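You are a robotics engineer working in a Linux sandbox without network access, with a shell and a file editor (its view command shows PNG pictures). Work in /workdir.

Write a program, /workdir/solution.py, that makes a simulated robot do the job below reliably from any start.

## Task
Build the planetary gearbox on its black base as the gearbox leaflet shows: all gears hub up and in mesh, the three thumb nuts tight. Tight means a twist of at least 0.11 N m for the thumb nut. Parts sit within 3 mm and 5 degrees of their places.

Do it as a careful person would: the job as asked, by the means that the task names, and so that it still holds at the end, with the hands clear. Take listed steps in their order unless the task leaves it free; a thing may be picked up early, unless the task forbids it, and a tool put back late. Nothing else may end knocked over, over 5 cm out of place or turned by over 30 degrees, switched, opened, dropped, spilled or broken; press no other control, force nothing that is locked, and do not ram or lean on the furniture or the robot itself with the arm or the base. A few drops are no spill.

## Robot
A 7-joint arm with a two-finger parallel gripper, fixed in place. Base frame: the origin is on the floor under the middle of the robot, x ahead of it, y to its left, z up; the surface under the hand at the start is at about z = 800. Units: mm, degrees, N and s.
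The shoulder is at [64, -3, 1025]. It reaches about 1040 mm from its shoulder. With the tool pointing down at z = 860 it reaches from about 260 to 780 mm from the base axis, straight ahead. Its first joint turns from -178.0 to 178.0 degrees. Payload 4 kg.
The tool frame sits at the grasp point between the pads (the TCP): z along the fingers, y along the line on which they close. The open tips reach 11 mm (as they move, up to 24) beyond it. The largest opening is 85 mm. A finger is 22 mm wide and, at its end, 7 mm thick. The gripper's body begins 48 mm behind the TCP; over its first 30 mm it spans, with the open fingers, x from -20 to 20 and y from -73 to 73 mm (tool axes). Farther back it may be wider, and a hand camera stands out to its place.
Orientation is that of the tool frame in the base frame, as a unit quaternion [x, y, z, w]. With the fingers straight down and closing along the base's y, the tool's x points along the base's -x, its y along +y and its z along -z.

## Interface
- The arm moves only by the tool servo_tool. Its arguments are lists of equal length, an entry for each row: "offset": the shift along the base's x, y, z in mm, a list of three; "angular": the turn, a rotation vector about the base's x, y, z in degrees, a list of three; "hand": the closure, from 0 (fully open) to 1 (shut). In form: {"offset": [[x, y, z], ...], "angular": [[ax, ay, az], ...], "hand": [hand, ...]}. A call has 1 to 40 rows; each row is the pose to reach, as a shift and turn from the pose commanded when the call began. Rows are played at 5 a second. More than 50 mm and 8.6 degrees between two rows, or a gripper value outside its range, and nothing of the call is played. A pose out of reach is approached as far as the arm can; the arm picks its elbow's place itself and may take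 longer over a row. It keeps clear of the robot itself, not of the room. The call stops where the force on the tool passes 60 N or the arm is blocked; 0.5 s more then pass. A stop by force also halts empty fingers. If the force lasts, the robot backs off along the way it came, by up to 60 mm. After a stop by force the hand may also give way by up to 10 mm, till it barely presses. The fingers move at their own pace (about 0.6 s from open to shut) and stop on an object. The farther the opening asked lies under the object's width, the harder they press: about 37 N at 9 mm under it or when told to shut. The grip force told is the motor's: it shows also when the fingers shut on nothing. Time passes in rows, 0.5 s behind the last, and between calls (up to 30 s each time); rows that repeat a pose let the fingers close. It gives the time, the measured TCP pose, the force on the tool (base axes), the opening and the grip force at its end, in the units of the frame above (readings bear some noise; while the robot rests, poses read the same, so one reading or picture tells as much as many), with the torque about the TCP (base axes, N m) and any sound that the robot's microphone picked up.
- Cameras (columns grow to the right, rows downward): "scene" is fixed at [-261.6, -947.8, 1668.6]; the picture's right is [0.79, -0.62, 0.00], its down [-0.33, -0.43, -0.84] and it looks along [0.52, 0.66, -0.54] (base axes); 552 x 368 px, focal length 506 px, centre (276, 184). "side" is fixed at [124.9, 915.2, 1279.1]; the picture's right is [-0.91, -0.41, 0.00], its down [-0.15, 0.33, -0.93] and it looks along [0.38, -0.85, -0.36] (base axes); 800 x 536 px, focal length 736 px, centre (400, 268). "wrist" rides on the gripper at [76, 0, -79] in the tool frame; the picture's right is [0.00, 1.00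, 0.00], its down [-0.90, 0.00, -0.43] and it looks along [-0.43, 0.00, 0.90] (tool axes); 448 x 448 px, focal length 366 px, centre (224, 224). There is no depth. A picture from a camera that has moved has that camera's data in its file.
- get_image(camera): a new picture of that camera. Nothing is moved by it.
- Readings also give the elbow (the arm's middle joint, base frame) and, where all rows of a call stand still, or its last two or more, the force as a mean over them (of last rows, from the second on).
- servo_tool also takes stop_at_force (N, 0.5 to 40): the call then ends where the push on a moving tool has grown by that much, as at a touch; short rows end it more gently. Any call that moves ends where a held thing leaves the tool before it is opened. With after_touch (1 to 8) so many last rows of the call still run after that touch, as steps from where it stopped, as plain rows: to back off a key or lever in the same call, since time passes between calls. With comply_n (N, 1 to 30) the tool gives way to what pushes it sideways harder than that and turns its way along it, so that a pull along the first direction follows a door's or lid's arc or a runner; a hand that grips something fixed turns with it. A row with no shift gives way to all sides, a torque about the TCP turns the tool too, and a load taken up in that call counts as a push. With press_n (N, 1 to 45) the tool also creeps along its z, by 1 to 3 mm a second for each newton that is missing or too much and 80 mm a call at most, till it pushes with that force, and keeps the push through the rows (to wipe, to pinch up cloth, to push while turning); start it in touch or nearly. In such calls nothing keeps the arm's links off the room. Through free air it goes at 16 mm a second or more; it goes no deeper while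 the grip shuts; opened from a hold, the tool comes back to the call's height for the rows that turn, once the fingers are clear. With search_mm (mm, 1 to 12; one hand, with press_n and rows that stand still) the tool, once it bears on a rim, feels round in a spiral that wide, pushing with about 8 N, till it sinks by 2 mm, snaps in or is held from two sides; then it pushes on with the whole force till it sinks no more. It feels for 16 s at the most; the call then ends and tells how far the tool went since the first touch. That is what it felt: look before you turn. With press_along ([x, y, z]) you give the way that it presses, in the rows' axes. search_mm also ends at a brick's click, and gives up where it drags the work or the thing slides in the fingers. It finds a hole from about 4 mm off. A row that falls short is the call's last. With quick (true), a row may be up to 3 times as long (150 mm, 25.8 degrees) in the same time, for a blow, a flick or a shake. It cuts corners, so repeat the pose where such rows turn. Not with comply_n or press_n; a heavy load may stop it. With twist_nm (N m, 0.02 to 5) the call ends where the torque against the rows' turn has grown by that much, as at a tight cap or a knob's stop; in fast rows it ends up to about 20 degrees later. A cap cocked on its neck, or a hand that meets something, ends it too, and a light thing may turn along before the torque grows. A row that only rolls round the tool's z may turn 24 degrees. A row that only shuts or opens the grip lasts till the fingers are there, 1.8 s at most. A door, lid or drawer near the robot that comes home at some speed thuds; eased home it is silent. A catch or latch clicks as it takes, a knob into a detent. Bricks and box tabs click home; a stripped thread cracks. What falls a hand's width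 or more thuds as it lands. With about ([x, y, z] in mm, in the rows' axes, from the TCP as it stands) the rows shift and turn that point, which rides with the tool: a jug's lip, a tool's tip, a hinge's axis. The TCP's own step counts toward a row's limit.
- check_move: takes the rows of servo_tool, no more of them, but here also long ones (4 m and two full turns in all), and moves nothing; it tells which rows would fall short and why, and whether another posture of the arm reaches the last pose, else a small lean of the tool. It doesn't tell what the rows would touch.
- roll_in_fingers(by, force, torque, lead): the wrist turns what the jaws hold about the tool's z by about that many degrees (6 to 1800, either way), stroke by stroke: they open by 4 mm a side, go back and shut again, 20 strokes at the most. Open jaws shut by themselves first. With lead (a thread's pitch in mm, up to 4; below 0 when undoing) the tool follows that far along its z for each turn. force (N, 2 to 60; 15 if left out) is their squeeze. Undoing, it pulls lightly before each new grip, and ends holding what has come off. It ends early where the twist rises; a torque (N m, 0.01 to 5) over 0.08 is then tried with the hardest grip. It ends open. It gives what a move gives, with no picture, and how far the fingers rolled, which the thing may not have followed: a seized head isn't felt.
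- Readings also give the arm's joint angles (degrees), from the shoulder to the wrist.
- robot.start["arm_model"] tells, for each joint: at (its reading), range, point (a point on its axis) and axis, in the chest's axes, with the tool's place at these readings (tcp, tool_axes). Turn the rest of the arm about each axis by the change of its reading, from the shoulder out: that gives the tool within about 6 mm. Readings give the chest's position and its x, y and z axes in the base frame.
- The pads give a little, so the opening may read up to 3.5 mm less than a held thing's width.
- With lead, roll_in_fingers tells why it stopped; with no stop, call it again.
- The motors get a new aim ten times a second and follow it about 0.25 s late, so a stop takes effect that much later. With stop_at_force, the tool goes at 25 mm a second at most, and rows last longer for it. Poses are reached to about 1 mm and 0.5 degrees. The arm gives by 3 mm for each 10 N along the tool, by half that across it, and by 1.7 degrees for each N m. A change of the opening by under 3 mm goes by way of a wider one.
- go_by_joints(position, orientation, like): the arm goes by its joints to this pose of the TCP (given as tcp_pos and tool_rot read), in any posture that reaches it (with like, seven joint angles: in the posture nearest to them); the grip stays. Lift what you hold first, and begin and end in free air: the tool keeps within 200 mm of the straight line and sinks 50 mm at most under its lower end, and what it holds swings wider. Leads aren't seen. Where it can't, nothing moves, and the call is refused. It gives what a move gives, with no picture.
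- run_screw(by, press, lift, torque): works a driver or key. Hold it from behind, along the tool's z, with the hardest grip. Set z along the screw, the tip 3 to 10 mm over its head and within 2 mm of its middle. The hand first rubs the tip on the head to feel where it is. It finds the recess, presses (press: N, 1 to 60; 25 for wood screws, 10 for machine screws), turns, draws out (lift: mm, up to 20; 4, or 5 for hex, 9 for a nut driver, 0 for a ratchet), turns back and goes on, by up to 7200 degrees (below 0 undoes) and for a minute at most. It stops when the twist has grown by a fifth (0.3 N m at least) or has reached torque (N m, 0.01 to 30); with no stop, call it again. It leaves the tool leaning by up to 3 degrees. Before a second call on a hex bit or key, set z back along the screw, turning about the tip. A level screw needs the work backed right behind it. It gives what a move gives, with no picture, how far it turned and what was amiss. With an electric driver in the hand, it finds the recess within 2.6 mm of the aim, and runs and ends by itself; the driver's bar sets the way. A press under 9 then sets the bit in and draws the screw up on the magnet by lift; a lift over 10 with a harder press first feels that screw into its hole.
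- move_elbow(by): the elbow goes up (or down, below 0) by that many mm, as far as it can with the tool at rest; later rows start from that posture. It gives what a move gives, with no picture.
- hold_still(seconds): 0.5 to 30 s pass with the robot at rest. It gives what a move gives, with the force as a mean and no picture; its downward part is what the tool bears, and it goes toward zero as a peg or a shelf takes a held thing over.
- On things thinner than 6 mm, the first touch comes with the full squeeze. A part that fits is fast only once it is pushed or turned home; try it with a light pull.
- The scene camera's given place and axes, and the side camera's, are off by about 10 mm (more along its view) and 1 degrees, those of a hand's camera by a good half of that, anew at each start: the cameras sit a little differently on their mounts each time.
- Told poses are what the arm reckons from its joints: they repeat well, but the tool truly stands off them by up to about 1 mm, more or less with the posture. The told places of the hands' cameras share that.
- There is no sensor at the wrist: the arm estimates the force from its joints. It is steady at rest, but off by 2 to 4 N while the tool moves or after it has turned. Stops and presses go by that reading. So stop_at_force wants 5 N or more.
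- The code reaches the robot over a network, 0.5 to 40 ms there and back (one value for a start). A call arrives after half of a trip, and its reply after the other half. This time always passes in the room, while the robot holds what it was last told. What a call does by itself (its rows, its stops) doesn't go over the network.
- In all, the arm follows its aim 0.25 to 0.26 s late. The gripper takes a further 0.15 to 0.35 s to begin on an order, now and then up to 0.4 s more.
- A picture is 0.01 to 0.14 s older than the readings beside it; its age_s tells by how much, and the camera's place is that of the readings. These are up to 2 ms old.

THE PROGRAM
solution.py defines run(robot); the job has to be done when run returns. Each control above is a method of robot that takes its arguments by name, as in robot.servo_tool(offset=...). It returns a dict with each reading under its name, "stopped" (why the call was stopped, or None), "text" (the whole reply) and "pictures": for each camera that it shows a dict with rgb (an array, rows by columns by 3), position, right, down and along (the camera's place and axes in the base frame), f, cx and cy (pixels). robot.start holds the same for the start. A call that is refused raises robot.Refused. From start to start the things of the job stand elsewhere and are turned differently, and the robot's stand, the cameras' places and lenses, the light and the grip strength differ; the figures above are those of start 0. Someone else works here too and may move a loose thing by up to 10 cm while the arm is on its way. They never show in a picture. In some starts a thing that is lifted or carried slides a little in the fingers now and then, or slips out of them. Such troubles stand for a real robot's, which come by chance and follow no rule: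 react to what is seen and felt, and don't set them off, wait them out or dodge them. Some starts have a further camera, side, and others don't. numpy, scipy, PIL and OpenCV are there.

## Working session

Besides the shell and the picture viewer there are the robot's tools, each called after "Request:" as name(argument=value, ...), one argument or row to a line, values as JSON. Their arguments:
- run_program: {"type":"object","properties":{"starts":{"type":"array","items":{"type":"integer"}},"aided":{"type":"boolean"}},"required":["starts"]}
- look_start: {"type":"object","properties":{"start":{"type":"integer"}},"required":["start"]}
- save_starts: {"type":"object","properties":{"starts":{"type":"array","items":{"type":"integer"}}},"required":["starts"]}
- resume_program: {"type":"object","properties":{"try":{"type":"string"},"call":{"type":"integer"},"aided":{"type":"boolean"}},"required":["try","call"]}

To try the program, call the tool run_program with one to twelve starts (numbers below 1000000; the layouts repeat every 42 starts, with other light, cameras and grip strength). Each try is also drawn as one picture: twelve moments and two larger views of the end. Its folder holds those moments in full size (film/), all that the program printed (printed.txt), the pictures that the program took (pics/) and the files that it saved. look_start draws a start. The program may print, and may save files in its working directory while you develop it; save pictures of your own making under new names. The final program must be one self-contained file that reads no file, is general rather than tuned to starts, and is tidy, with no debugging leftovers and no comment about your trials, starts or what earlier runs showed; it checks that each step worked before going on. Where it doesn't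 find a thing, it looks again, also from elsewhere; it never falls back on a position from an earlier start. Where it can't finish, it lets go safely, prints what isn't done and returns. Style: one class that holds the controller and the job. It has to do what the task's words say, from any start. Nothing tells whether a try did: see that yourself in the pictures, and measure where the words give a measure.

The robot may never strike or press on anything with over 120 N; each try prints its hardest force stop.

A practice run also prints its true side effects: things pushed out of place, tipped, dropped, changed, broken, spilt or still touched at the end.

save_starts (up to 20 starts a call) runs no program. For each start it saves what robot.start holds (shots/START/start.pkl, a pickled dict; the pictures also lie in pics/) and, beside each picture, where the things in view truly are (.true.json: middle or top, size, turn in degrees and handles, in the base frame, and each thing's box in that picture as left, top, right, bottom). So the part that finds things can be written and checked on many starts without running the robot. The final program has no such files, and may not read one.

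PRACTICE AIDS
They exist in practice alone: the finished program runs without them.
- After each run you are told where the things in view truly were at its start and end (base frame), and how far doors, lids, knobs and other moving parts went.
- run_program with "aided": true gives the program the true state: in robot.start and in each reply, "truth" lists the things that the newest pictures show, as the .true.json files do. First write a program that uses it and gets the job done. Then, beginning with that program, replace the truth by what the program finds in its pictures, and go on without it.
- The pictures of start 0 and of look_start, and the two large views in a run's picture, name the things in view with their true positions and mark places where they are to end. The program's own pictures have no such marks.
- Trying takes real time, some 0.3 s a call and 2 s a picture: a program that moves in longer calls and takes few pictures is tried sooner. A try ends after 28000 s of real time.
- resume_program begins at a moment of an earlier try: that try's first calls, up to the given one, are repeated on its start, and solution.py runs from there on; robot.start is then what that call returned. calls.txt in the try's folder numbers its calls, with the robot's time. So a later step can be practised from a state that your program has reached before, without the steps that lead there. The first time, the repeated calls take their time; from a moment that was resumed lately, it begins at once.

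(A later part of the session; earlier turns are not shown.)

```bash
cd /workdir/dev; cat p1_geom.py p2_pics.py
```

```text
"""Builds the planetary gearbox: pins, sun gear, planet gears, ring gear, bridge, thumb nuts.

The wrist camera is calibrated on the base's three brass bushes. Parts are then found by
matching the edges of simple solid models to its pictures. Lengths are in mm and angles in
degrees; a pose is a 4 x 4 matrix. A part's own frame has its origin in the middle of its
underside and z up its axis. The base's frame has its origin at the foot of the motor shaft
and x towards the rear post.
"""
import itertools
from types import SimpleNamespace

import cv2
import numpy as np
from scipy import ndimage
from scipy.optimize import least_squares
from scipy.spatial.transform import Rotation

X, Y, Z = np.eye(3)

PLATE_HEIGHT = 65.3          # top of the black plate over the bench
PLATE_BACK, PLATE_FRONT, PLATE_SIDE = 66.3, -51.7, 64.0
BUSH_ANGLES, BUSH_CIRCLE = (60.0, -60.0, 180.0), 24.0
POST_ANGLES, POST_CIRCLE = (0.0, 120.0, -120.0), 55.0
SHOULDER, STUD_TOP, SHAFT_TOP = 40.8, 54.7, 17.7     # heights over the plate
BOARD, RACK = 8.0, 18.0      # heights of the boards and of the pin rack over the bench
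BENCH_GUESS = 800.0
PIN_DEPTH = 12.0
NUT_TWIST, NUT_PITCH = 0.2, 1.0
SURE, LIKELY = 0.85, 0.5     # scores of a match to a picture
SQUEEZE = 10.0               # how far under a part's width the fingers are told to close


# ---------------------------------------------------------------- poses

def unit(v):
    return v / np.maximum(np.linalg.norm(v, axis=-1, keepdims=True), 1e-9)


def wrap(angle, period=360.0):
    return (angle + period / 2) % period - period / 2


def bearing(v):
    return float(np.degrees(np.arctan2(v[1], v[0])))


def towards(angle):
    """Level unit vector(s) with the given bearing(s)."""
    a = np.radians(angle)
    return np.stack([np.cos(a), np.sin(a), np.zeros_like(a)], axis=-1)


def angle_between(a, b):
    return float(np.degrees(np.arctan2(np.linalg.norm(np.cross(a, b)), np.dot(a, b))))


def shift(v):
    pose = np.eye(4)
    pose[:3, 3] = v
    return pose


def turn(rotation_vector):
    pose = np.eye(4)
    pose[:3, :3] = cv2.Rodrigues(np.radians(np.asarray(rotation_vector, float)))[0]
    return pose


def turn_vector(pose):
    return Rotation.from_matrix(pose[:3, :3]).as_rotvec(degrees=True)


def swing(a, b):
    """The shortest turn that takes direction a to direction b."""
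    axis = np.cross(a, b)
    if np.linalg.norm(axis) < 1e-6:
        axis = np.cross(a, X if abs(a[0]) < 0.9 else Y)
    return turn(unit(axis) * angle_between(a, b))


def inverse(pose):
    return np.linalg.inv(pose)


def apply(pose, points):
    return np.asarray(points, float) @ pose[:3, :3].T + pose[:3, 3]


def origin(pose):
    return pose[:3, 3].copy()


def axis_of(pose):
    return pose[:3, 2].copy()


def tilt_of(pose):
    return angle_between(axis_of(pose), Z)


def spin_of(pose):
    """Bearing of the x axis once the z axis has been swung plumb."""
    plumb = Z if pose[2, 2] > 0 else -Z
    return bearing((swing(axis_of(pose), plumb) @ pose)[:3, 0])


def placed(pose, local_point, at):
    """The pose, shifted so that one of its own points lies at the given place."""
    return shift(at - apply(pose, local_point)) @ pose


def blend(a, b, t):
    pose = turn(t * turn_vector(b @ inverse(a))) @ a
    pose[:3, 3] = (1 - t) * origin(a) + t * origin(b)
    return pose


def row_count(a, b, speed):
    """How many servo rows the step between two poses needs, as a fraction."""
    return max(np.linalg.norm(origin(b) - origin(a)) * 5 / speed, np.linalg.norm(turn_vector(b @ inverse(a))) / 7.2)


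def paced(poses, speed):
    """Evenly spaced servo rows along a chain of poses."""
    run = np.cumsum([0] + [row_count(a, b, speed) + 1e-6 for a, b in zip(poses, poses[1:])])
    places = np.interp(np.linspace(0, run[-1], int(run[-1]) + 2)[1:-1], run, np.arange(len(poses)))
    return [blend(poses[int(k)], poses[int(k) + 1], k % 1) for k in places] + [poses[-1]]


def plumb(pose, pivot):
    """The pose, swung upright about one of its own points."""
    return placed(swing(axis_of(pose), Z) @ pose, pivot, apply(pose, pivot))


def tool_attitude(pointing, camera_side):
    """Tool with its fingers along `pointing` and its camera towards that bearing."""
    return swing(-Z, pointing) @ turn(Z * camera_side) @ turn(X * 180)


# ---------------------------------------------------------------- the gripper's shape

def finger_reach(opening):
    """How far the fingertips reach beyond the TCP; they swing on 57.5 mm links."""
    return float(np.sqrt(57.5 ** 2 - (opening / 2 - 5.7) ** 2)) - 33.0


def finger_blocks(opening):
    """Each finger as stacked blocks, each block as eight corners in the tool frame."""
    tip, pad = finger_reach(opening), opening / 2
    levels = [(tip, 11, pad, pad + 7.5), (tip - 18, 11, pad, pad + 12), (tip - 37, 13.5, pad, pad + 19),
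              (tip - 47, 14, pad, pad + 32), (tip - 58, 19.5, min(pad + 1, 30), pad + 35),
              (-66, 19.5, 8, 62 + 0.25 * pad)]
    return [np.array([(sx * half, side * y, z) for z, half, *ys in pair for sx in (-1, 1) for y in ys])
            for side in (-1, 1) for pair in zip(levels, levels[1:])]


def finger_points(opening):
    weights = np.array([[u * v * w for u in (a, 1 - a) for v in (b, 1 - b) for w in (c, 1 - c)]
                        for a in np.linspace(0, 1, 5) for b in np.linspace(0, 1, 6) for c in np.linspace(0, 1, 4)])
    return np.concatenate([weights @ block for block in finger_blocks(opening)])


def block_points(*spans):
    return np.array(list(itertools.product(*(np.linspace(a, b, int((b - a) / 14) + 2) for a, b in spans))))


BODY_POINTS = np.concatenate(
    [radius * towards(np.arange(0, 360, 20.0)) + z * Z
     for radius, levels in ((39, range(-85, -150, -15)), (48, range(-150, -330, -20))) for z in levels]
    + [block_points((-20, 20), (-66, 66), (-85, -66)), block_points((-30, 30), (-30, 30), (-64, -63)),
       block_points((40, 112), (-26, 26), (-125, -68)), block_points((40, 80), (-48, 48), (-205, -165))])


# ---------------------------------------------------------------- pictures

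def project(view, points, camera=None):
    camera = view.camera if camera is None else camera
    local = (np.asarray(points, float) - camera[:3, 3]) @ camera[:3, :3]
    return local[..., :2] / np.maximum(local[..., 2:], 1.0) * view.f + view.centre


def on_level(view, pixels, height):
    """Where the rays through these pixels meet a level plane."""
    flat = (np.asarray(pixels, float) - view.centre) / view.f
    rays = np.concatenate([flat, np.ones_like(flat[..., :1])], -1) @ view.camera[:3, :3].T
    return origin(view.camera) + rays * (height - view.camera[2, 3]) / np.minimum(rays[..., 2:], -1e-3)


def sample(image, pixels, method=cv2.INTER_LINEAR):
    """Values of an image at a two-dimensional array of pixel positions; zero outside."""
    return cv2.remap(image.astype(np.float32), np.clip(pixels, -99, 9999).astype(np.float32), None, method)


def unhidden(view, points):
    """Which points lie inside the picture and are not behind a finger."""
    pixel = np.rint(project(view, points)).astype(int)
    rows, columns = view.clear.shape
    u, v = np.clip(pixel[..., 0], 3, columns - 4), np.clip(pixel[..., 1], 3, rows - 4)
    local = apply(inverse(view.tool), points)
    between = (np.abs(local[..., 1]) < view.opening / 2 - 0.3) & (local[..., 2] < finger_reach(view.opening))
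    return (u == pixel[..., 0]) & (v == pixel[..., 1]) & (view.clear[v, u] | between)


def brassiness(image):
    red, green, blue = np.moveaxis(image.astype(np.float32), -1, 0)
    return (np.minimum(red, 1.4 * green) - blue - np.maximum(red - 1.8 * green, 0)) / (red + blue + 20)


def bush_points(base):
    return apply(base, BUSH_CIRCLE * towards(np.array(BUSH_ANGLES)))


def spot_base(view, height):
    """Rough pose of the base, but for thirds of a turn: three brass spots on a black field."""
    light = view.image.mean(axis=2)
    yellow = view.image[..., :2].mean(axis=2) - view.image[..., 2]
    dark = 0.42 * np.percentile(light, 90)
    on_black = cv2.medianBlur(light.astype(np.uint8), 41) < dark
    spots = (brassiness(view.image) > 0.22) & (yellow > 0.25 * dark) & on_black & view.clear
    _, _, boxes, _ = cv2.connectedComponentsWithStats(cv2.dilate(spots.astype(np.uint8), np.ones((3, 3))))
    boxes = np.array([box for box in boxes[1:] if 6 <= min(box[2:4]) and max(box[2:4]) <= 45]).reshape(-1, 5)
    boxes = boxes[np.argsort(-boxes[:, 4])[:25]]
    points = on_level(view, boxes[:, :2] + (boxes[:, 2:4] - 1) / 2, height)
    best, best_error = None, 0.12
    for triple in itertools.combinations(points, 3):
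        corners = np.array(triple)
        sides = np.linalg.norm(corners - np.roll(corners, 1, axis=0), axis=1) / (BUSH_CIRCLE * np.sqrt(3))
        if abs(sides.mean() - 1) > 0.15 or np.ptp(sides) > best_error:
            continue
        middle = corners.mean(axis=0)
        around = middle + towards(np.arange(0, 360, 10.0))[:, None] * np.array([[35], [40], [45]])
        if np.mean(sample(light, project(view, around)) < dark) > 0.65:
            spin = np.angle(sum(np.exp(3j * np.radians(bearing(middle - c))) for c in corners), deg=True) / 3
            best, best_error = shift(middle) @ turn(Z * spin), np.ptp(sides)
    return best


def bush_pixel(view, guess):
    """Exact pixel of the middle of a bush near the guessed point, or None."""
    spokes, radii = towards(np.arange(0, 360, 7.5)), np.arange(2.0, 8.1, 0.1)
    yellow = view.image[..., :2].mean(axis=2) - 0.6 * view.image[..., 2]
    terms = np.c_[spokes[:, :2], np.ones(len(spokes))]
    middle = np.array(guess, float)
    for _ in range(4):
        if not unhidden(view, middle + 7 * spokes).all():
            return None
        profile = sample(yellow, project(view, middle + spokes[:, None] * radii[:, None]))
        floor = 0.65 * profile.min(axis=1, keepdims=True) + 0.35 * profile.max(axis=1, keepdims=True)
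        weight = np.maximum(profile - floor, 1e-6)
        radius = weight @ radii / weight.sum(axis=1)
        circle = least_squares(lambda q, r=radius: terms @ q - r, [0, 0, 5], loss="cauchy", f_scale=0.15)
        middle[:2] += circle.x[:2]
    good = np.percentile(np.abs(circle.fun), 70) < 0.2 and abs(circle.x[2] - 5) < 0.7
    return project(view, middle) if good else None


def plate_lightness(views, base):
    """Mean brightness just inside the plate's corners: low only for the true heading."""
    corners = apply(base, [[(x, y, 0) for x in (PLATE_FRONT + inset, PLATE_BACK - inset)
                            for y in (inset - PLATE_SIDE, PLATE_SIDE - inset)] for inset in (2.5, 4, 6)])
    return np.concatenate([sample(v.image, project(v, corners))[unhidden(v, corners)] for v in views]).mean()
```

```bash
cd /workdir/dev; cat p3_model.py p4_bench.py
```

```text
# ---------------------------------------------------------------- the parts' shapes

def circle(radius, centre=(0.0, 0.0)):
    return radius * towards(np.arange(0, 360, 7.5))[:, :2] + np.asarray(centre)[:2]


def repeated(corners, count):
    """An outline made of a few corners, repeated round the axis."""
    spins = np.exp(2j * np.pi * np.arange(count) / count)
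    points = (spins[:, None] * np.array([complex(x, y) for x, y in corners])).ravel()
    return np.c_[points.real, points.imag]


def mirrored(half):
    return [(x, -y) for x, y in half] + half[::-1]


def filled(shape, points):
    index = np.clip(((points - shape.corner) / shape.cell).astype(int), 0, np.array(shape.voxels.shape) - 1)
    return shape.voxels[index[..., 0], index[..., 1], index[..., 2]]


def solid(name, prisms, step, bevel=0.0, **facts):
    """A part made of prisms (outline, bottom, top, solid or hollow), with points on its edges.

    `period` is the turn after which the part looks the same (0 if it is round). `rests` lists
    the tilts and heights of the middle at which it can lie. `bands` are the cylinders by which it
    can be held (diameter, height, lowest level for the fingers); it is fitted by the first.
    `usual` is the score of a good match to a picture.
    """
    radius = max(np.linalg.norm(outline, axis=1).max() for outline, *_ in prisms)
    height = max(top for _, _, top, is_solid in prisms if is_solid)
    shape = SimpleNamespace(name=name, radius=radius, height=height, middle=height / 2 * Z, cell=0.4,
                            corner=np.array([-radius - 2, -radius - 2, -2]), **facts)
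    width = int((2 * radius + 4) / shape.cell)
    levels = np.arange(-2, height + 2, shape.cell) + shape.cell / 2
    shape.voxels = np.zeros((width, width, len(levels)), bool)
    rims, walls = [], []
    for outline, bottom, top, is_solid in prisms:
        fine = np.zeros((3 * width, 3 * width), np.uint8)
        cv2.fillPoly(fine, [((outline - shape.corner[:2]) * 3 / shape.cell).astype(np.int32)], 1)
        shape.voxels[(fine.T[1::3, 1::3, None] > 0) & (levels > bottom) & (levels < top)] = is_solid
        corners = np.c_[outline, np.zeros(len(outline))]
        sides = np.roll(corners, -1, axis=0) - corners
        normals = np.cross(unit(sides), Z) * (1 if is_solid else -1)
        ends = np.r_[0, np.cumsum(np.linalg.norm(sides, axis=1))]
        for run in np.arange(step / 2, ends[-1], step):
            k = np.searchsorted(ends, run) - 1
            point = corners[k] + unit(sides[k]) * (run - ends[k])
            rims += [(point + z * Z, unit(sides[k]), normals[k], up * Z) for z, up in ((bottom, -1), (top, 1))]
        walls += [(corner + z * Z, normals[k - 1], normals[k])
                  for k, corner in enumerate(corners) for z in np.arange(bottom + step / 2, top, step)]
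    rims, walls = np.array(rims), np.array(walls)
    point, _, out, up = np.moveaxis(rims, 1, 0)
    shape.rims = rims[filled(shape, point - 0.6 * (out + up)) & ~filled(shape, point + 0.6 * (out - up))
                      & ~filled(shape, point + 0.6 * (up - out))]
    shape.rims[:, 0] += bevel * (shape.rims[:, 3] - shape.rims[:, 2])
    out = 0.6 * unit(walls[:, 1] + walls[:, 2])
    shape.walls = walls[filled(shape, walls[:, 0] - out) & ~filled(shape, walls[:, 0] + out)]
    coarse = shape.voxels[::3, ::3, ::3]
    shape.skin = (np.argwhere(coarse & ~ndimage.binary_erosion(coarse)) * 3 + 0.5) * shape.cell + shape.corner
    return shape


TEETH = repeated(mirrored([(9.45, 1.55), (11.2, 1.6), (12.4, 1.25), (13.6, 0.45)]), 12)
INNER_TEETH = repeated(mirrored([(37.95, 2.3), (34.3, 0.4)]), 36)
SPOKES = repeated(mirrored([(3.0, 4.7), (39.0, 4.7)]), 3)
ARMS = repeated(mirrored([(5.6, 9.5)] + [(55 + x, y) for x, y, _ in 9.5 * towards(np.arange(90, 0, -20.0))]), 3)
ARM_HOLES = POST_CIRCLE * towards(np.array(POST_ANGLES))
GEAR_RESTS = ((0, 10), (22, 6), (34, 7), (62, 12), (90, 13), (125, 12), (180, 10))

PIN = solid("planet pin", [(circle(3.9), 0.6, 29.4, True)],
            step=0.8, bevel=0.45, count=3, colour="plain", usual=0.55, period=0,
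            rests=((0, 15), (90, 4)), bands=((8, 23, 16), (8, 23, None)))
PLANET = solid("planet gear", [(TEETH, 0, 12, True), (circle(7.4), 12, 19.7, True), (circle(4), 0, 19.7, False)],
               step=1.2, count=3, colour="plain", usual=0.5, period=30,
               rests=GEAR_RESTS, bands=((15.5, 17, 13), (27, 6, None)))
SUN = solid("sun gear", [(TEETH, 0, 12, True), (circle(8.6), 12, 20.7, True), (circle(4), 0, 20.7, False)],
            step=1.2, count=1, colour="brass", usual=0.42, period=30,
            rests=GEAR_RESTS, bands=((17.5, 17, 13), (27, 6, None)))
NUT = solid("thumb nut", [(circle(6.4), 0, 5.6, True), (circle(10.7), 5.6, 14.6, True), (circle(3), 0, 14.6, False)],
            step=1.0, count=3, colour="brass", usual=0.8, period=0,
            rests=((0, 7.3), (18, 8.5), (47, 10), (90, 11), (155, 5), (180, 7.3)), bands=((22, 10, 4), (22, 10, None)))
RING = solid("ring gear",
             [(circle(44.8), 0, 26.4, True), (circle(38), 12, 26.4, False), (INNER_TEETH, 0, 12, False),
              (SPOKES, 22, 26.4, True), (circle(10.7), 22, 37.6, True), (circle(6), 37.6, 66.8, True)],
             step=2.2, count=1, colour="red", usual=0.55, period=120,
             rests=((0, 34), (8, 31)), bands=((12, 56, 44),))
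BRIDGE = solid("bearing bridge",
               [(ARMS, 0, 5.7, True), (circle(16.9), 0, 17.1, True), (circle(6), 0, 17.1, False)]
               + [(circle(3.2, hole), 0, 5.7, False) for hole in ARM_HOLES],
               step=2.0, count=1, colour="blue", usual=0.8, period=120,
               rests=((0, 9), (8, 7)), bands=((34, 12, 7.5),))


# ---------------------------------------------------------------- matching shapes to pictures

def edge_field(image):
    """Edge directions as doubled angles (complex); a clear edge has a length near one."""
    smooth = cv2.GaussianBlur(np.sqrt(image + np.float32(8)), (0, 0), 0.8)
    slope = (cv2.Scharr(smooth, -1, 1, 0) + 1j * cv2.Scharr(smooth, -1, 0, 1)) / 32
    energy = (np.abs(slope) ** 2).sum(axis=2)
    return ((slope ** 2).sum(axis=2) / (energy + 0.01 + 5 * np.median(energy))).astype(np.complex64)


def visible_edges(shape, pose, view, most=None):
    """The edge points that the view shows: places, pixels and normals in the picture."""
    eye = apply(inverse(pose), origin(view.camera))
    facing = np.einsum("nij,nj->ni", shape.walls[:, 1:], eye - shape.walls[:, 0])
    walls = shape.walls[facing[:, 0] * facing[:, 1] < 0]
    points = np.r_[shape.rims[:, 0], walls[:, 0]]
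    along = np.r_[shape.rims[:, 1], np.tile(Z, (len(walls), 1))]
    out = unit(np.r_[shape.rims[:, 2] + shape.rims[:, 3], walls[:, 1] + walls[:, 2]])
    if most and len(points) > most:
        some = np.linspace(0, len(points) - 1, most).astype(int)
        points, along, out = points[some], along[some], out[some]
    steps = np.geomspace(1, np.hypot(2 * shape.radius, shape.height), 26)[:, None, None]
    seen = ~filled(shape, points + 0.55 * out + steps * unit(eye - points)).any(axis=0)
    points, along = apply(pose, points[seen]), along[seen] @ pose[:3, :3].T
    pixels = project(view, points)
    along = project(view, points + 0.1 * along) - pixels
    length = np.linalg.norm(along, axis=1)
    seen = unhidden(view, points) & (length > 0.2 * length.max(initial=0))
    return points[seen], pixels[seen], unit(along[seen])[:, ::-1] * [1, -1]


def match_scores(shape, pose, views, offsets=np.zeros((1, 3)), most=None):
    """How well the shape's edges lie on the pictures' (1 is good), for each shift of the pose.

    Every direction of edge counts alike, so that a long straight edge is no match.
    """
    total, count = np.zeros(len(offsets)), 0
    middle = apply(pose, shape.middle)
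    for view in views:
        _, pixels, normals = visible_edges(shape, pose, view, most)
        flat = [1, view.field.shape[1]]
        moves = np.rint(project(view, middle + offsets) - project(view, middle)).astype(int) @ flat
        found = view.field.take(moves[:, None] + np.rint(pixels).astype(int) @ flat, mode="clip")
        wanted = (normals[:, 0] - 1j * normals[:, 1]) ** 2
        weights = 1 / (3 + (np.outer(wanted, wanted.conj()).real > 0.8).sum(axis=1))
        total += (found @ (wanted * weights).astype(np.complex64)).real
        count += weights.sum()
    return total / max(count, 2) / shape.usual


def edge_offsets(view, pixels, normals, span):
    """Distance along each normal to the likeliest edge within `span` pixels, and its weight."""
    steps = np.arange(-span - 1, span + 1.01, 0.25)
    profile = np.sqrt(np.maximum(sample(view.image, pixels[:, None] + normals[:, None] * steps[:, None],
                                        cv2.INTER_CUBIC), 0) + 8)
    slope = np.linalg.norm(profile[:, 6:] - profile[:, :-6], axis=2)
    middle, before, after = slope[:, 1:-1], slope[:, :-2], slope[:, 2:]
    peaks = middle * (middle >= before) * (middle > after)
    best = (np.sqrt(peaks) * np.exp(-0.5 * (steps[4:-4] / span) ** 2)).argmax(axis=1)
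    peak, before, after = (a[np.arange(len(best)), best] for a in (peaks, before, after))
    between = np.clip(0.5 * (after - before) / np.maximum(2 * peak - before - after, 1e-6), -0.5, 0.5)
    return steps[4:-4][best] + 0.25 * between, peak ** 2 / (peak ** 2 + 1.0)


def refine(shape, pose, views, slack=(20, 20, 20, 40, 40, 40), axes=np.eye(3), spans=(3, 2.5, 2, 1.5, 1.5)):
    """Moves the pose onto the pictures' edges; gives it with its score.

    `slack` is how far it may be expected to shift along and turn about the three `axes`.
    """
    moved = np.zeros(6)
    stiffness = np.diag(1 / np.square(slack))
    for span in spans:
        middle = apply(pose, shape.middle)
        rows, gaps, weights = [np.zeros((0, 6))], [[]], [[]]
        for view in views:
            points, pixels, normals = visible_edges(shape, pose, view)
            if len(points) == 0:
                continue
            gap, weight = edge_offsets(view, pixels, normals, span)
            per_mm = np.stack([((project(view, points + 0.1 * a) - pixels) * normals).sum(1) * 10 for a in axes.T], 1)
            rows.append(np.c_[per_mm, np.radians(np.cross((points - middle) @ axes, per_mm))])
            gaps.append(gap)
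            weights.append(weight)
        rows, gaps, weights = (np.concatenate(a) for a in (rows, gaps, weights))
        step = np.zeros(6)
        for _ in range(4):
            weighted = rows.T * (weights / (1 + ((gaps - rows @ step) / (0.35 * span)) ** 2))
            step = np.linalg.solve(weighted @ rows + stiffness, weighted @ gaps - stiffness @ moved)
        moved += step
        pose = placed(turn(axes @ step[3:]) @ pose, shape.middle, middle + axes @ step[:3])
    return pose, float(match_scores(shape, pose, views)[0])


def level_grid(reach, step):
    x, y = np.meshgrid(*[np.arange(-reach, reach + 0.01, step)] * 2)
    return np.c_[x.ravel(), y.ravel(), np.zeros(x.size)]


def attitudes(shape, tilt):
    """Turns that cover all the ways in which the shape can lie at this tilt."""
    spins = np.arange(0, shape.period, 6.0 if shape.period == 30 else 4.0) if shape.period else [0]
    headings = np.linspace(0, 360, int(np.ceil(24 * np.sqrt(abs(np.sin(np.radians(tilt)))) + 0.01)), endpoint=False)
    return [turn(towards(heading) * tilt) @ turn(Z * spin) for heading in headings for spin in spins]


# ---------------------------------------------------------------- the bench
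# A map has one cell for each mm of the base's frame, rows along x and columns along y.

MAP_CORNER, MAP_SIZE = np.array([-330, -660]), (800, 1320)


def map_cells(base, points):
    cells = np.rint(apply(inverse(base), points)[..., :2]).astype(int) - MAP_CORNER
    return tuple(np.moveaxis(np.clip(cells, 0, np.array(MAP_SIZE) - 1), -1, 0))


def map_points(base, rows, columns, height):
    return apply(base, np.stack(np.broadcast_arrays(rows + MAP_CORNER[0], columns + MAP_CORNER[1],
                                                    height - base[2, 3]), axis=-1))


def grown(heights, margin):
    return cv2.dilate(heights, cv2.getStructuringElement(cv2.MORPH_ELLIPSE, (2 * margin + 1,) * 2))


def behind_plate(eye, base, points):
    local, eye = apply(inverse(base), points), apply(inverse(base), eye)
    hidden = np.zeros(local.shape[:-1], bool)
    for level in (0, -12):
        x, y, _ = np.moveaxis(local + (eye - local) * (level - local[..., 2:]) / (eye[2] - local[..., 2:]), -1, 0)
        hidden |= (x > PLATE_FRONT - 2) & (x < PLATE_BACK + 2) & (np.abs(y) < PLATE_SIDE + 2)
    return hidden & (local[..., 2] < -12)


def in_sight(view, base, points):
    """Which points the view shows, hidden by neither a finger nor the base's plate."""
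    return unhidden(view, points) & ~behind_plate(origin(view.camera), base, points)


def mosaic(base, views, layers, height, favour_overhead=4):
    """A map of the mean of the views' layers, as they lie on a level plane."""
    points = map_points(base, *(np.mgrid[:MAP_SIZE[0]:2, :MAP_SIZE[1]:2] + 0.5), height)
    total, weights = 0, 1e-30
    for view, layer in zip(views, layers):
        weight = in_sight(view, base, points) * unit(origin(view.camera) - points)[..., 2] ** favour_overhead
        total = total + np.atleast_3d(sample(layer, project(view, points))) * weight[..., None]
        weights = weights + weight[..., None]
    return cv2.resize((total / weights).astype(np.float32), MAP_SIZE[::-1])


def colour_mask(view, colour):
    """Where a picture has the colour; for plain steel, where edges run in several directions."""
    red, green, blue = np.moveaxis(view.image.astype(np.float32), -1, 0)
    if colour == "red":
        return red > 1.9 * green + 10
    if colour == "blue":
        return (blue > 1.7 * red + 10) & (green > 0.3 * blue + 0.6 * red)
    if colour == "brass":
        return brassiness(view.image) > 0.33
    return cv2.GaussianBlur(np.abs(view.field), (0, 0), 4) - np.abs(ndimage.gaussian_filter(view.field, 4))


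def raised_points(views):
    """Points of printed or textured things, from features that neighbouring views share."""
    sift = cv2.SIFT_create(700, contrastThreshold=0.02)
    features = [sift.detectAndCompute(v.image.mean(axis=2).astype(np.uint8), v.clear.astype(np.uint8)) for v in views]
    points = [np.zeros((0, 3))]
    for (a, (keys_a, codes_a)), (b, (keys_b, codes_b)) in itertools.combinations(zip(views, features), 2):
        if min(len(keys_a), len(keys_b)) < 5 or not 60 < np.linalg.norm(origin(a.camera) - origin(b.camera)) < 260:
            continue
        matches = cv2.BFMatcher(cv2.NORM_L2, True).match(codes_a, codes_b)
        pixels = np.array([(keys_a[m.queryIdx].pt, keys_b[m.trainIdx].pt) for m in matches])
        found = cv2.triangulatePoints(inverse(a.camera)[:3], inverse(b.camera)[:3],
                                      ((pixels[:, 0] - a.centre) / a.f).T, ((pixels[:, 1] - b.centre) / b.f).T)
        found = (found[:3] / found[3]).T
        points.append(found[np.linalg.norm(project(a, found) - pixels[:, 0], axis=1) < 1.2])
    return np.concatenate(points)


def leaflet_heights(base, views):
    """Map of the leaning leaflet's height over the bench, from a plane through its print."""
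    points = apply(inverse(base), raised_points(views)) + PLATE_HEIGHT * Z
    points = points[(points[:, 2] > 8) & (points[:, 2] < 270) & (points[:, 0] > PLATE_BACK + 20)]
    terms = np.c_[points[:, 1:], np.ones(len(points))]
    best = np.zeros(len(points), bool)
    for three in np.random.default_rng(0).integers(max(len(points), 1), size=(300 * (len(points) > 2), 3)):
        plane = np.linalg.lstsq(terms[three], points[three, 0], rcond=None)[0]
        near = np.abs(terms @ plane - points[:, 0]) < 2.5
        if abs(plane[0]) < 0.6 and 0.3 < plane[1] < 1.5 and near.sum() > best.sum():
            best = near
    if best.sum() < 12:
        return None
    skew, slope, foot = np.linalg.lstsq(terms[best], points[best, 0], rcond=None)[0]
    x, y = np.mgrid[:MAP_SIZE[0], :MAP_SIZE[1]].astype(np.float32) + MAP_CORNER[:, None, None].astype(np.float32)
    sides = np.percentile(points[best, 1] + skew * points[best, 0], [1, 99]) + [-65, 65]
    rise = (x - foot - skew * y) / slope
    inside = (y + skew * x > sides[0]) & (y + skew * x < sides[1]) & (rise > 0)
    return (np.clip(rise, 25, 270) * inside).astype(np.float32)


def boxes_round(mask, smallest):
    """The mask's larger patches, each filled out to the rectangle round it."""
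    mask = cv2.morphologyEx(mask.astype(np.uint8), cv2.MORPH_OPEN, np.ones((5, 5)))
    boxes = np.zeros(MAP_SIZE, np.uint8)
    for outline in cv2.findContours(mask, cv2.RETR_EXTERNAL, cv2.CHAIN_APPROX_SIMPLE)[0]:
        if cv2.contourArea(outline) > smallest:
            cv2.fillConvexPoly(boxes, np.rint(cv2.boxPoints(cv2.minAreaRect(outline))).astype(np.int32), 1)
    return boxes > 0


def chart_bench(base, views):
    """Map of the heights of all but the loose parts, and of where on the bench a part can lie."""
    bench = base[2, 3] - PLATE_HEIGHT
    leaflet = leaflet_heights(base, views)
    if leaflet is None:
        return None
    low, high = (mosaic(base, views, [v.image for v in views], bench + level, 30) for level in (BOARD, RACK))
    light = low.mean(axis=2)
    bright = light > 0.72 * np.median(light[light > 1])
    front = np.argmax(bright.sum(axis=1) > 0.6 * np.maximum((light > 1).sum(axis=1), 500))
    top = (light > 1) & (grown(leaflet, 4) == 0)
    top[:front + 4] = False
    blue_low, blue_high = ((m[..., 2] - m[..., 0]) / (m[..., 2] + m[..., 0] + 1) for m in (low, high))
    bare = np.median(blue_low[top & bright])
    limit = (bare + np.median(blue_low[top & bright & (blue_low > bare + 0.05)])) / 2
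    boards = boxes_round(top & bright & (blue_low > limit), 9000)
    rack = boxes_round(ndimage.binary_erosion(boards, iterations=7) & (blue_high < limit)
                       & (high.mean(axis=2) > np.median(light[boards])), 1500)
    bins = boxes_round((low[..., 2] > 2.2 * low[..., 1] + 15) & (leaflet == 0), 700)

    x, y = np.ogrid[:MAP_SIZE[0], :MAP_SIZE[1]]
    x, y = x + MAP_CORNER[0], y + MAP_CORNER[1]
    plate = (x > PLATE_FRONT - 1) & (x < PLATE_BACK + 1) & (np.abs(y) < PLATE_SIDE + 1)
    patches = [(boards, BOARD), (rack, RACK), (bins, 80), (plate, PLATE_HEIGHT),
               (np.hypot(x, y) < 4.5, PLATE_HEIGHT + SHAFT_TOP)]
    patches += [(np.hypot(x - post[0], y - post[1]) < radius, PLATE_HEIGHT + height)
                for post in ARM_HOLES for radius, height in ((6.5, SHOULDER), (3.5, STUD_TOP))]
    heights = leaflet
    for mask, height in patches:
        heights[mask] = np.maximum(heights[mask], height)
    return heights + np.float32(bench), top & (grown(heights, 3) <= RACK)


def likely_places(base, views, shape, allowed, height):
    """Points, best first, where the pictures show something of the shape's colour and size."""
    evidence = mosaic(base, views, [colour_mask(view, shape.colour) for view in views], height)
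    evidence = cv2.GaussianBlur(evidence, (0, 0), shape.radius * (0.8 if shape is RING else 0.45))
    least = {PIN.name: 0.06, PLANET.name: 0.24}.get(shape.name, 0.15)
    peaks = (evidence == cv2.dilate(evidence, np.ones((15, 15)))) & (evidence > least) & allowed
    rows, columns = np.nonzero(peaks)
    order = np.argsort(-evidence[rows, columns])[:60 if shape is PIN else 10]
    return map_points(base, rows[order], columns[order], height)


def best_pose(shape, views, point, floors, reach, rests):
    """The best matching pose near a point, among these ways of resting on these floors."""
    step = np.linalg.norm(origin(views[0].camera) - point) / views[0].f * 1.2
    offsets = np.concatenate([level_grid(reach, step) + (floor - floors[0]) * Z for floor in floors])
    trials = []
    for tilt, height in rests:
        ranked = []
        for attitude in attitudes(shape, tilt):
            pose = placed(attitude, shape.middle, np.r_[point[:2], floors[0] + height])
            scores = match_scores(shape, pose, views[:3], offsets, 160)
            ranked.append((scores.max(), shift(offsets[scores.argmax()]) @ pose))
        trials += sorted(ranked, key=lambda trial: -trial[0])[:3]
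    slack = (9, 9, 0.5, 1, 1, 20) if shape is PIN else (9, 9, 2, 9, 9, 20)
    return max((refine(shape, pose, views, slack) for _, pose in trials), key=lambda fit: fit[1])


# ---------------------------------------------------------------- ways to hold a part

def middle_of(part):
    return apply(part.pose, part.shape.middle)


def touches(part, point, margin):
    """Whether, seen from above, the point lies on the part or within the margin of it."""
    return np.linalg.norm((apply(part.pose, part.shape.skin) - point)[:, :2], axis=1).min() < margin + 2


def holds(part, band, pitches):
    """Tool poses in the part's frame that close across its axis, each with its pitch and a penalty."""
    width, height, lowest = band
    tip = finger_reach(width - 2)
    uphill = bearing(part.pose[2, :3])
    for pitch in pitches:
        sine, cosine = np.sin(np.radians(pitch)), np.cos(np.radians(pitch))
        if lowest is None:
            places = [(0, 6), (0, 3)] + [(side * aside, depth) for side in (-1, 1)
                                         for aside, depth in ((3, 4), (6, 3.5), (8.6, 2.2))]
        elif abs(pitch) <= 30:
            aside = np.clip(pitch / 4, -5, 5)
            places = [(aside, (height - lowest - (11 - abs(aside)) * abs(sine)) / cosine)]
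        else:
            continue
        for (aside, depth), spin in itertools.product(places, range(0, 360, 15)):
            attitude = turn(Z * (uphill + spin)) @ turn(Y * pitch) @ turn(X * 180)
            penalty = abs(aside) + 3 * max(0, 4 - depth) + 5 * (lowest is None)
            yield placed(attitude, [aside, 0, tip - depth], height * Z), pitch, penalty


def set_down_attitudes(hold, tilt):
    """Turns of a part that leave it at this tilt with the fingers closing level."""
    tips = [turn(hold[:3, 1] * angle) for angle in {tilt, -tilt}]
    return [turn(Z * heading) @ tip for heading in range(0, 360, 20) for tip in tips]


def centred(grip):
    """A part's pose in the tool frame once the pads have closed on it."""
    axis = axis_of(grip)
    return placed(swing(axis, unit(axis * [1, 0, 1])) @ grip, 12 * Z, apply(grip, 12 * Z) * [1, 0, 1])
```

```bash
cd /workdir/dev; cat p5_arm.py p6_parts.py
```

```text
class GearboxBuilder:
    """The arm's controller and the job."""

    def __init__(self, robot):
        self.robot = robot
        self.reading = robot.start
        self.arm = robot.start["arm_model"]
        self.chest = shift(robot.start["chest position"])
        self.chest[:3, :3] = np.array(robot.start["chest axes"]).T
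        self.column = apply(self.chest, self.arm["point"][0])
        self.closure = 0.0
        self.mount = inverse(self.tool) @ self.told_camera(robot.start["pictures"]["wrist"])
        self.mount_error = np.eye(4)
        self.base = None
        self.bench = BENCH_GUESS
        self.ground = None
        self.bench_top = None
        self.maps = {}
        self.mistaken = []
        self.loose = []
        self.fitted = []
        self.held = None

    # ------------------------------------------------------------ the arm

    @property
    def tool(self):
        pose = shift(self.reading["tcp_pos"])
        pose[:3, :3] = Rotation.from_quat(self.reading["tool_rot"]).as_matrix()
        return pose

    @property
    def opening(self):
        return self.reading["gripper_width"]

    def azimuth(self, point):
        return bearing(point - self.column)

    def roll_of(self, pose):
        """Turn of the hand from its middle position, in which the camera is on the far side."""
        return wrap(spin_of(pose) - self.azimuth(apply(pose, -300 * Z)))

    def attitude(self, point, roll=0.0, lean=0.0):
        """Tool attitude over a point, with the fingers leaning away from the robot."""
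        out = self.azimuth(point)
        return tool_attitude(towards(out) * np.sin(np.radians(lean)) - Z * np.cos(np.radians(lean)), out + roll)

    def forward(self, joints):
        """Tool pose at these joint angles, with a point on each joint's axis and its direction."""
        chain, points, axes = self.chest, [], []
        for angle, rest, point, axis in zip(joints, self.arm["at"], self.arm["point"], self.arm["axis"]):
            point, axis = np.array(point), np.array(axis)
            points.append(apply(chain, point))
            axes.append(chain[:3, :3] @ axis)
            chain = chain @ placed(turn(axis * (angle - rest)), point, point)
        tool = shift(self.arm["tcp"])
        tool[:3, :3] = np.array(self.arm["tool_axes"]).T
        return chain @ tool, np.array(points), np.array(axes)

    def posture(self, pose):
        """Joint angles that reach the pose with the elbow up and room to spare, or None."""
        wrist = apply(pose, -300 * Z)
        joints = np.array([self.azimuth(wrist), 35, 0, 80, 0, 65, self.roll_of(pose)])
        moving = [0, 1, 3, 4, 5, 6]
        low, high = np.array(self.arm["range"]).T
        for _ in range(25):
            now, points, axes = self.forward(joints)
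            error = np.r_[(origin(pose) - origin(now)) / 300, np.radians(turn_vector(pose @ inverse(now)))]
            if np.linalg.norm(error) < 1e-3:
                inside = (joints > low + [5, 5, 5, 12, 5, 4, 10]) & (joints < high - [5, 5, 5, 2, 5, 4, 10])
                return joints if inside.all() else None
            jacobian = np.c_[np.cross(axes, origin(now) - points) / 300, axes][moving].T
            step = np.degrees(np.linalg.solve(jacobian.T @ jacobian + 1e-4 * np.eye(6), jacobian.T @ error))
            joints[moving] += step * min(1.0, 25 / np.abs(step).max())
        return None

    def play(self, poses, **options):
        """One servo call through these tool poses; says whether it ran to its end."""
        start = self.tool
        self.reading = self.robot.servo_tool(
            offset=[(origin(p) - origin(start)).tolist() for p in poses],
            angular=[turn_vector(p @ inverse(start)).tolist() for p in poses],
            hand=[self.closure] * len(poses), **options)
        return not self.reading["stopped"]

    def follow(self, rows, **options):
        """Plays any number of rows and comes to rest; says whether they ran to their end."""
        rows = list(rows) + [rows[-1]]
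        while rows:
            back = inverse(self.tool)
            count = next((k for k, row in enumerate(rows)
                          if k == 40 or np.linalg.norm(turn_vector(row @ back)) > 165), len(rows))
            if not self.play(rows[:count], **options) or row_count(self.tool, rows[count - 1], 200) > 0.15:
                return False
            rows = rows[count:]
        return True

    def glide(self, pose, speed=150.0, **options):
        start = self.tool
        count = int(row_count(start, pose, speed)) + 1
        return self.follow([blend(start, pose, (k + 1) / count) for k in range(count)], **options)

    def settle(self, pose):
        """Takes out what is left of the error after a move through free air."""
        for _ in range(3):
            error = pose @ inverse(self.tool)
            if np.linalg.norm(origin(pose) - origin(self.tool)) < 0.25 and np.linalg.norm(turn_vector(error)) < 0.25:
                break
            self.glide(pose, speed=40)

    def set_opening(self, opening):
        closure = float(np.clip(1 - opening / 85.2, 0, 1))
        rows = 3 + int(5 * abs(closure - self.closure))
        if closure != self.closure:
            self.closure = closure
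            self.play([self.tool] * rows)

    def chart_obstacles(self, without=None):
        """Height maps of all that stands on the bench, widened by several margins."""
        heights = self.ground.copy()
        for part in self.loose + self.fitted:
            if part is not without:
                points = apply(part.pose, part.shape.skin)
                np.maximum.at(heights, map_cells(self.base, points), points[:, 2] + 0.6)
        self.maps = {margin: grown(heights, margin) for margin in (2, 6, 12)}

    def headroom(self, points, margin):
        return float((points[:, 2] - self.maps[margin][map_cells(self.base, points)]).min())

    def clearance(self, pose, fingers, roomy=False):
        """Least height of the hand over whatever is under it or close beside it."""
        return min(self.headroom(apply(pose, fingers), 6 if roomy else 2),
                   self.headroom(apply(pose, BODY_POINTS), 12 if roomy else 6) - (10 if roomy else 4))

    def travel(self, goal):
        """Goes to a pose over all obstacles, rolling the hand the way that its joint allows."""
        start = self.tool
        first, last = self.roll_of(start), self.roll_of(goal)

        def on_way(t):
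            point = (1 - t) * origin(start) + t * origin(goal)
            pointing = unit((1 - t) * axis_of(start) + t * axis_of(goal))
            side = self.azimuth(point - 300 * pointing) + (1 - t) * first + t * last
            return shift(point) @ tool_attitude(pointing, side)

        way = [on_way(t) for t in np.linspace(0, 1, int(5 * row_count(start, goal, 200) + abs(last - first) / 3) + 2)]
        lifts = np.zeros(len(way))
        if self.maps:
            points = np.r_[finger_points(self.opening), BODY_POINTS]
            if self.held:
                points = np.r_[points, apply(self.held.grip, self.held.shape.skin[::5])]
            needs = ndimage.maximum_filter1d([max(0.0, 12 - self.headroom(apply(p, points), 12)) for p in way], 5)
            lifts = np.minimum(np.maximum.accumulate(needs), np.maximum.accumulate(needs[::-1])[::-1])
            slope = np.abs(np.subtract.outer(np.arange(len(way)), np.arange(len(way)))) * 4.0
            lifts = (lifts - slope).max(axis=1)
        over = [shift(lift * Z) @ pose for lift, pose in zip(lifts, way)]
        speed = 150 if self.held else 200
        return self.follow(paced([start, over[0]], speed / 2) + paced(over, speed) + paced([over[-1], goal], speed / 2))

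    # ------------------------------------------------------------ the camera

    @staticmethod
    def told_camera(picture):
        pose = shift(picture["position"])
        axes = np.array([picture["right"], picture["down"], picture["along"]]).T
        pose[:3, :3] = Rotation.from_matrix(axes).as_matrix()
        return pose

    def look(self):
        picture = self.robot.get_image(camera="wrist")["pictures"]["wrist"]
        told = self.told_camera(picture)
        view = SimpleNamespace(
            image=np.asarray(picture["rgb"], np.uint8), told=told, camera=told @ self.mount_error,
            f=picture["f"], centre=np.array([picture["cx"], picture["cy"]]) - 0.5,
            tool=self.tool, opening=self.opening)
        fingers = np.zeros(view.image.shape[:2], np.uint8)
        for block in finger_blocks(view.opening):
            corners = np.rint(project(view, apply(view.tool, block))).astype(np.int32)
            cv2.fillConvexPoly(fingers, cv2.convexHull(corners), 1)
        view.clear = cv2.dilate(fingers, np.ones((5, 5))) == 0
        view.field = edge_field(view.image)
        return view

    def aimed(self, point, distance, roll=0.0, lean=25.0):
        """Tool pose that has the camera look at a point, leaning further if reach needs it."""
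        for extra in (0, 5, 10, 15, 20, 25, -10, -20, -30):
            pose = placed(self.attitude(point, roll, lean + extra), apply(self.mount, distance * Z), point)
            if self.posture(pose) is not None:
                return pose
        return None

    def look_at(self, point, distance, roll=0.0, lean=25.0):
        pose = self.aimed(point, distance, roll, lean)
        if pose is None:
            return None
        self.travel(pose)
        return self.look()

    # ------------------------------------------------------------ the base

    def find_base(self):
        height = BENCH_GUESS + PLATE_HEIGHT
        for reach, azimuth in itertools.product((520, 400, 640), (0, 35, -35, 65, -65)):
            point = self.column * [1, 1, 0] + reach * towards(azimuth) + height * Z
            view = self.look_at(point, 430, lean=35)
            rough = view and spot_base(view, height)
            if rough is not None and self.calibrate(rough):
                return
        raise RuntimeError("the gearbox base was not found")

    def calibrate(self, rough):
        """Solves for the camera's mounting error and the base's pose from views of the bushes."""
        views, sightings = [], []

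        def poses(q):
            return rough @ shift(q[:3]) @ turn(Z * q[3]), shift(q[4:7]) @ turn(q[7:])

        def misfit(q):
            base, error = poses(q)
            bushes = bush_points(base)
            pixels = [project(view, bushes[k], view.told @ error) - pixel for view, k, pixel in sightings]
            return np.r_[np.ravel(pixels), 0.3 * q / [99, 99, 5, 99, 5, 5, 10, 1, 1, 1]]

        q, residue = np.zeros(10), np.inf
        for distance, roll, lean in ((300, 0, 25), (200, 0, 25), (210, -75, 0), (210, -150, 0), (220, -140, 22),
                                     (210, 0, 0), (210, 75, 0), (220, 140, 22), (210, 150, 0), (330, 70, 15)):
            base, self.mount_error = poses(q)
            view = self.look_at(origin(base), distance, roll, lean)
            if view is None:
                continue
            spotted = spot_base(view, base[2, 3])
            if spotted is None and not views:
                return False
            if spotted is not None:
                base = shift(origin(spotted)) @ turn(Z * (spin_of(base) + wrap(spin_of(spotted) - spin_of(base), 120)))
            pixels = [bush_pixel(view, guess) for guess in bush_points(base)]
            sightings += [(view, k, pixel) for k, pixel in enumerate(pixels) if pixel is not None]
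            views.append(view)
            solution = least_squares(misfit, q, loss="soft_l1", f_scale=0.5)
            q, residue = solution.x, np.median(np.abs(solution.fun))
        if len(sightings) < 15 or residue > 0.8:
            self.mount_error = np.eye(4)
            return False
        base, self.mount_error = poses(q)
        self.mount = self.mount @ self.mount_error
        self.base = min((base @ turn(Z * third) for third in (0, 120, 240)),
                        key=lambda pose: plate_lightness(views, pose))
        self.bench = self.base[2, 3] - PLATE_HEIGHT
        return True

    # ------------------------------------------------------------ finding the loose parts

    def best_views(self, views, point, radius):
        rim = point + radius * towards(np.arange(0, 360, 45.0))
        shown = [(in_sight(view, self.base, rim).mean(), view) for view in views]
        shown = [(np.linalg.norm(origin(view.camera) - point) / share ** 2, view) for share, view in shown if share > 0.6]
        return [view for _, view in sorted(shown, key=lambda pair: pair[0])[:4]]

    def recognise(self, shape, point, views, reach=8):
        """The best match for a part of this shape near the point, however it lies."""
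        part = SimpleNamespace(shape=shape, pose=shift(point - shape.middle), score=0.0,
                               views=self.best_views(views, point, shape.radius + 4))
        if len(part.views) < 2:
            return part
        floors = np.unique(self.ground[map_cells(self.base, point + level_grid(shape.radius + 4, 2))])
        floors = floors[(floors < point[2] + 3) & (floors > point[2] - shape.height / 2 - 22)]
        for rests in (shape.rests[:1], shape.rests[1:]):
            if len(floors) and (part.score < SURE or shape is NUT):
                pose, score = best_pose(shape, part.views, point, floors[:3], reach, rests)
                if score > part.score:
                    part.pose, part.score = pose, score
        return part

    def survey(self, stagger):
        """Pictures the bench all round the base and lists the parts that are still loose."""
        self.set_opening(85.2)
        rows = ((-125, range(-400, 401, 160)), (0, (480, 320, 160, -160, -320, -480)),
                (140, (-400, -250, -110, 0, 110, 250, 400)))
        views = [self.look_at(apply(self.base, [x + stagger / 2, y + stagger, -PLATE_HEIGHT]), 320)
                 for x, row in rows for y in row]
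        views = [view for view in views if view]
        chart = chart_bench(self.base, views)
        if chart is None:
            return
        self.ground, self.bench_top = chart
        self.loose = []
        for shape in (RING, BRIDGE, NUT, SUN, PLANET, PIN):
            wanted = shape.count - len(self.fitted_of(shape))
            matches = []
            for point in likely_places(self.base, views, shape, self.bench_top,
                                       self.bench + 4 + min(0.6 * shape.height, 20)) if wanted else ():
                if not any(touches(part, point, 3) for part in self.loose):
                    matches.append(self.recognise(shape, point, views))
            for part in sorted(matches, key=lambda match: -match.score):
                known = self.loose + [other for other in self.mistaken if other.shape is shape]
                if wanted and part.score > LIKELY and not any(touches(other, middle_of(part), 3) for other in known):
                    part.views = []
                    self.loose.append(part)
                    wanted -= part.score > 0.7 or shape is not PIN
        self.chart_obstacles()

    def fitted_of(self, shape):
        return [part for part in self.fitted if part.shape is shape]

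    def close_view(self, point, radius, others):
        """A picture of the point from as near as is safe, from another side than the other views."""
        points = np.r_[finger_points(self.opening), BODY_POINTS]
        rim = point + radius * towards(np.arange(0, 360, 45.0)) - 5 * Z
        choices = []
        for roll, lean in itertools.product(range(-150, 151, 30), (-5, 10, 25, 45)):
            for distance in range(150 + int(radius), 300, 15):
                pose = placed(self.attitude(point, roll, lean), apply(self.mount, distance * Z), point)
                if self.headroom(apply(pose, points), 12) > 14:
                    eye = apply(pose, origin(self.mount))
                    apart = min([angle_between(eye - point, origin(view.camera) - point) for view in others] + [40])
                    cost = distance + 0.15 * abs(roll - self.roll_of(self.tool)) - 4 * apart
                    cost += 1.5 * abs(angle_between(eye - point, Z) - 28) + 300 * behind_plate(eye, self.base, rim).mean()
                    choices.append((cost, pose))
                    break
        pose = self.cheapest(choices)
        return self.look() if pose is not None and self.travel(pose) else None

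    def cheapest(self, choices):
        """Of (cost, tool pose) pairs, the cheapest pose within reach."""
        ranked = sorted(choices, key=lambda choice: choice[0])
        return next((pose for _, pose in ranked if self.posture(pose) is not None), None)

    def inspect(self, part):
        """Looks closely at a part from two sides; says whether it is there, and updates its pose."""
        self.set_opening(85.2)
        views = []
        for _ in range(3):
            views += filter(None, [self.close_view(middle_of(part), part.shape.radius, views)])
            seen = self.recognise(part.shape, middle_of(part), views, reach=5)
            if seen.score > 0.7:
                break
        if seen.score < 0.6:
            return False
        part.pose, part.score, part.views = seen.pose, seen.score, seen.views
        self.level(part)
        return True

    def level(self, part):
        """A part that is nearly upright on a flat place is exactly so."""
        foot = origin(part.pose) + part.shape.radius * towards(np.arange(0, 360, 30.0))
        flat = np.ptp(self.ground[map_cells(self.base, foot)]) < 1
        if tilt_of(part.pose) < (8 if flat or part.shape.radius < 20 else 1):
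            part.pose = plumb(part.pose, part.shape.height * 0.7 * Z)

    def locate(self, shape):
        """A loose part of this shape, freshly measured."""
        for stagger in (0, 50, -50, None):
            for part in sorted((p for p in self.loose if p.shape is shape), key=lambda p: -p.score):
                if self.inspect(part):
                    return part
                self.forget(part)
                self.mistaken.append(part)
            if stagger is not None:
                self.mistaken = [] if stagger < 0 else self.mistaken
                self.survey(stagger)
        raise RuntimeError(f"no {shape.name} was found")

    def forget(self, part):
        self.loose = [other for other in self.loose if other is not part]
        self.chart_obstacles()
```

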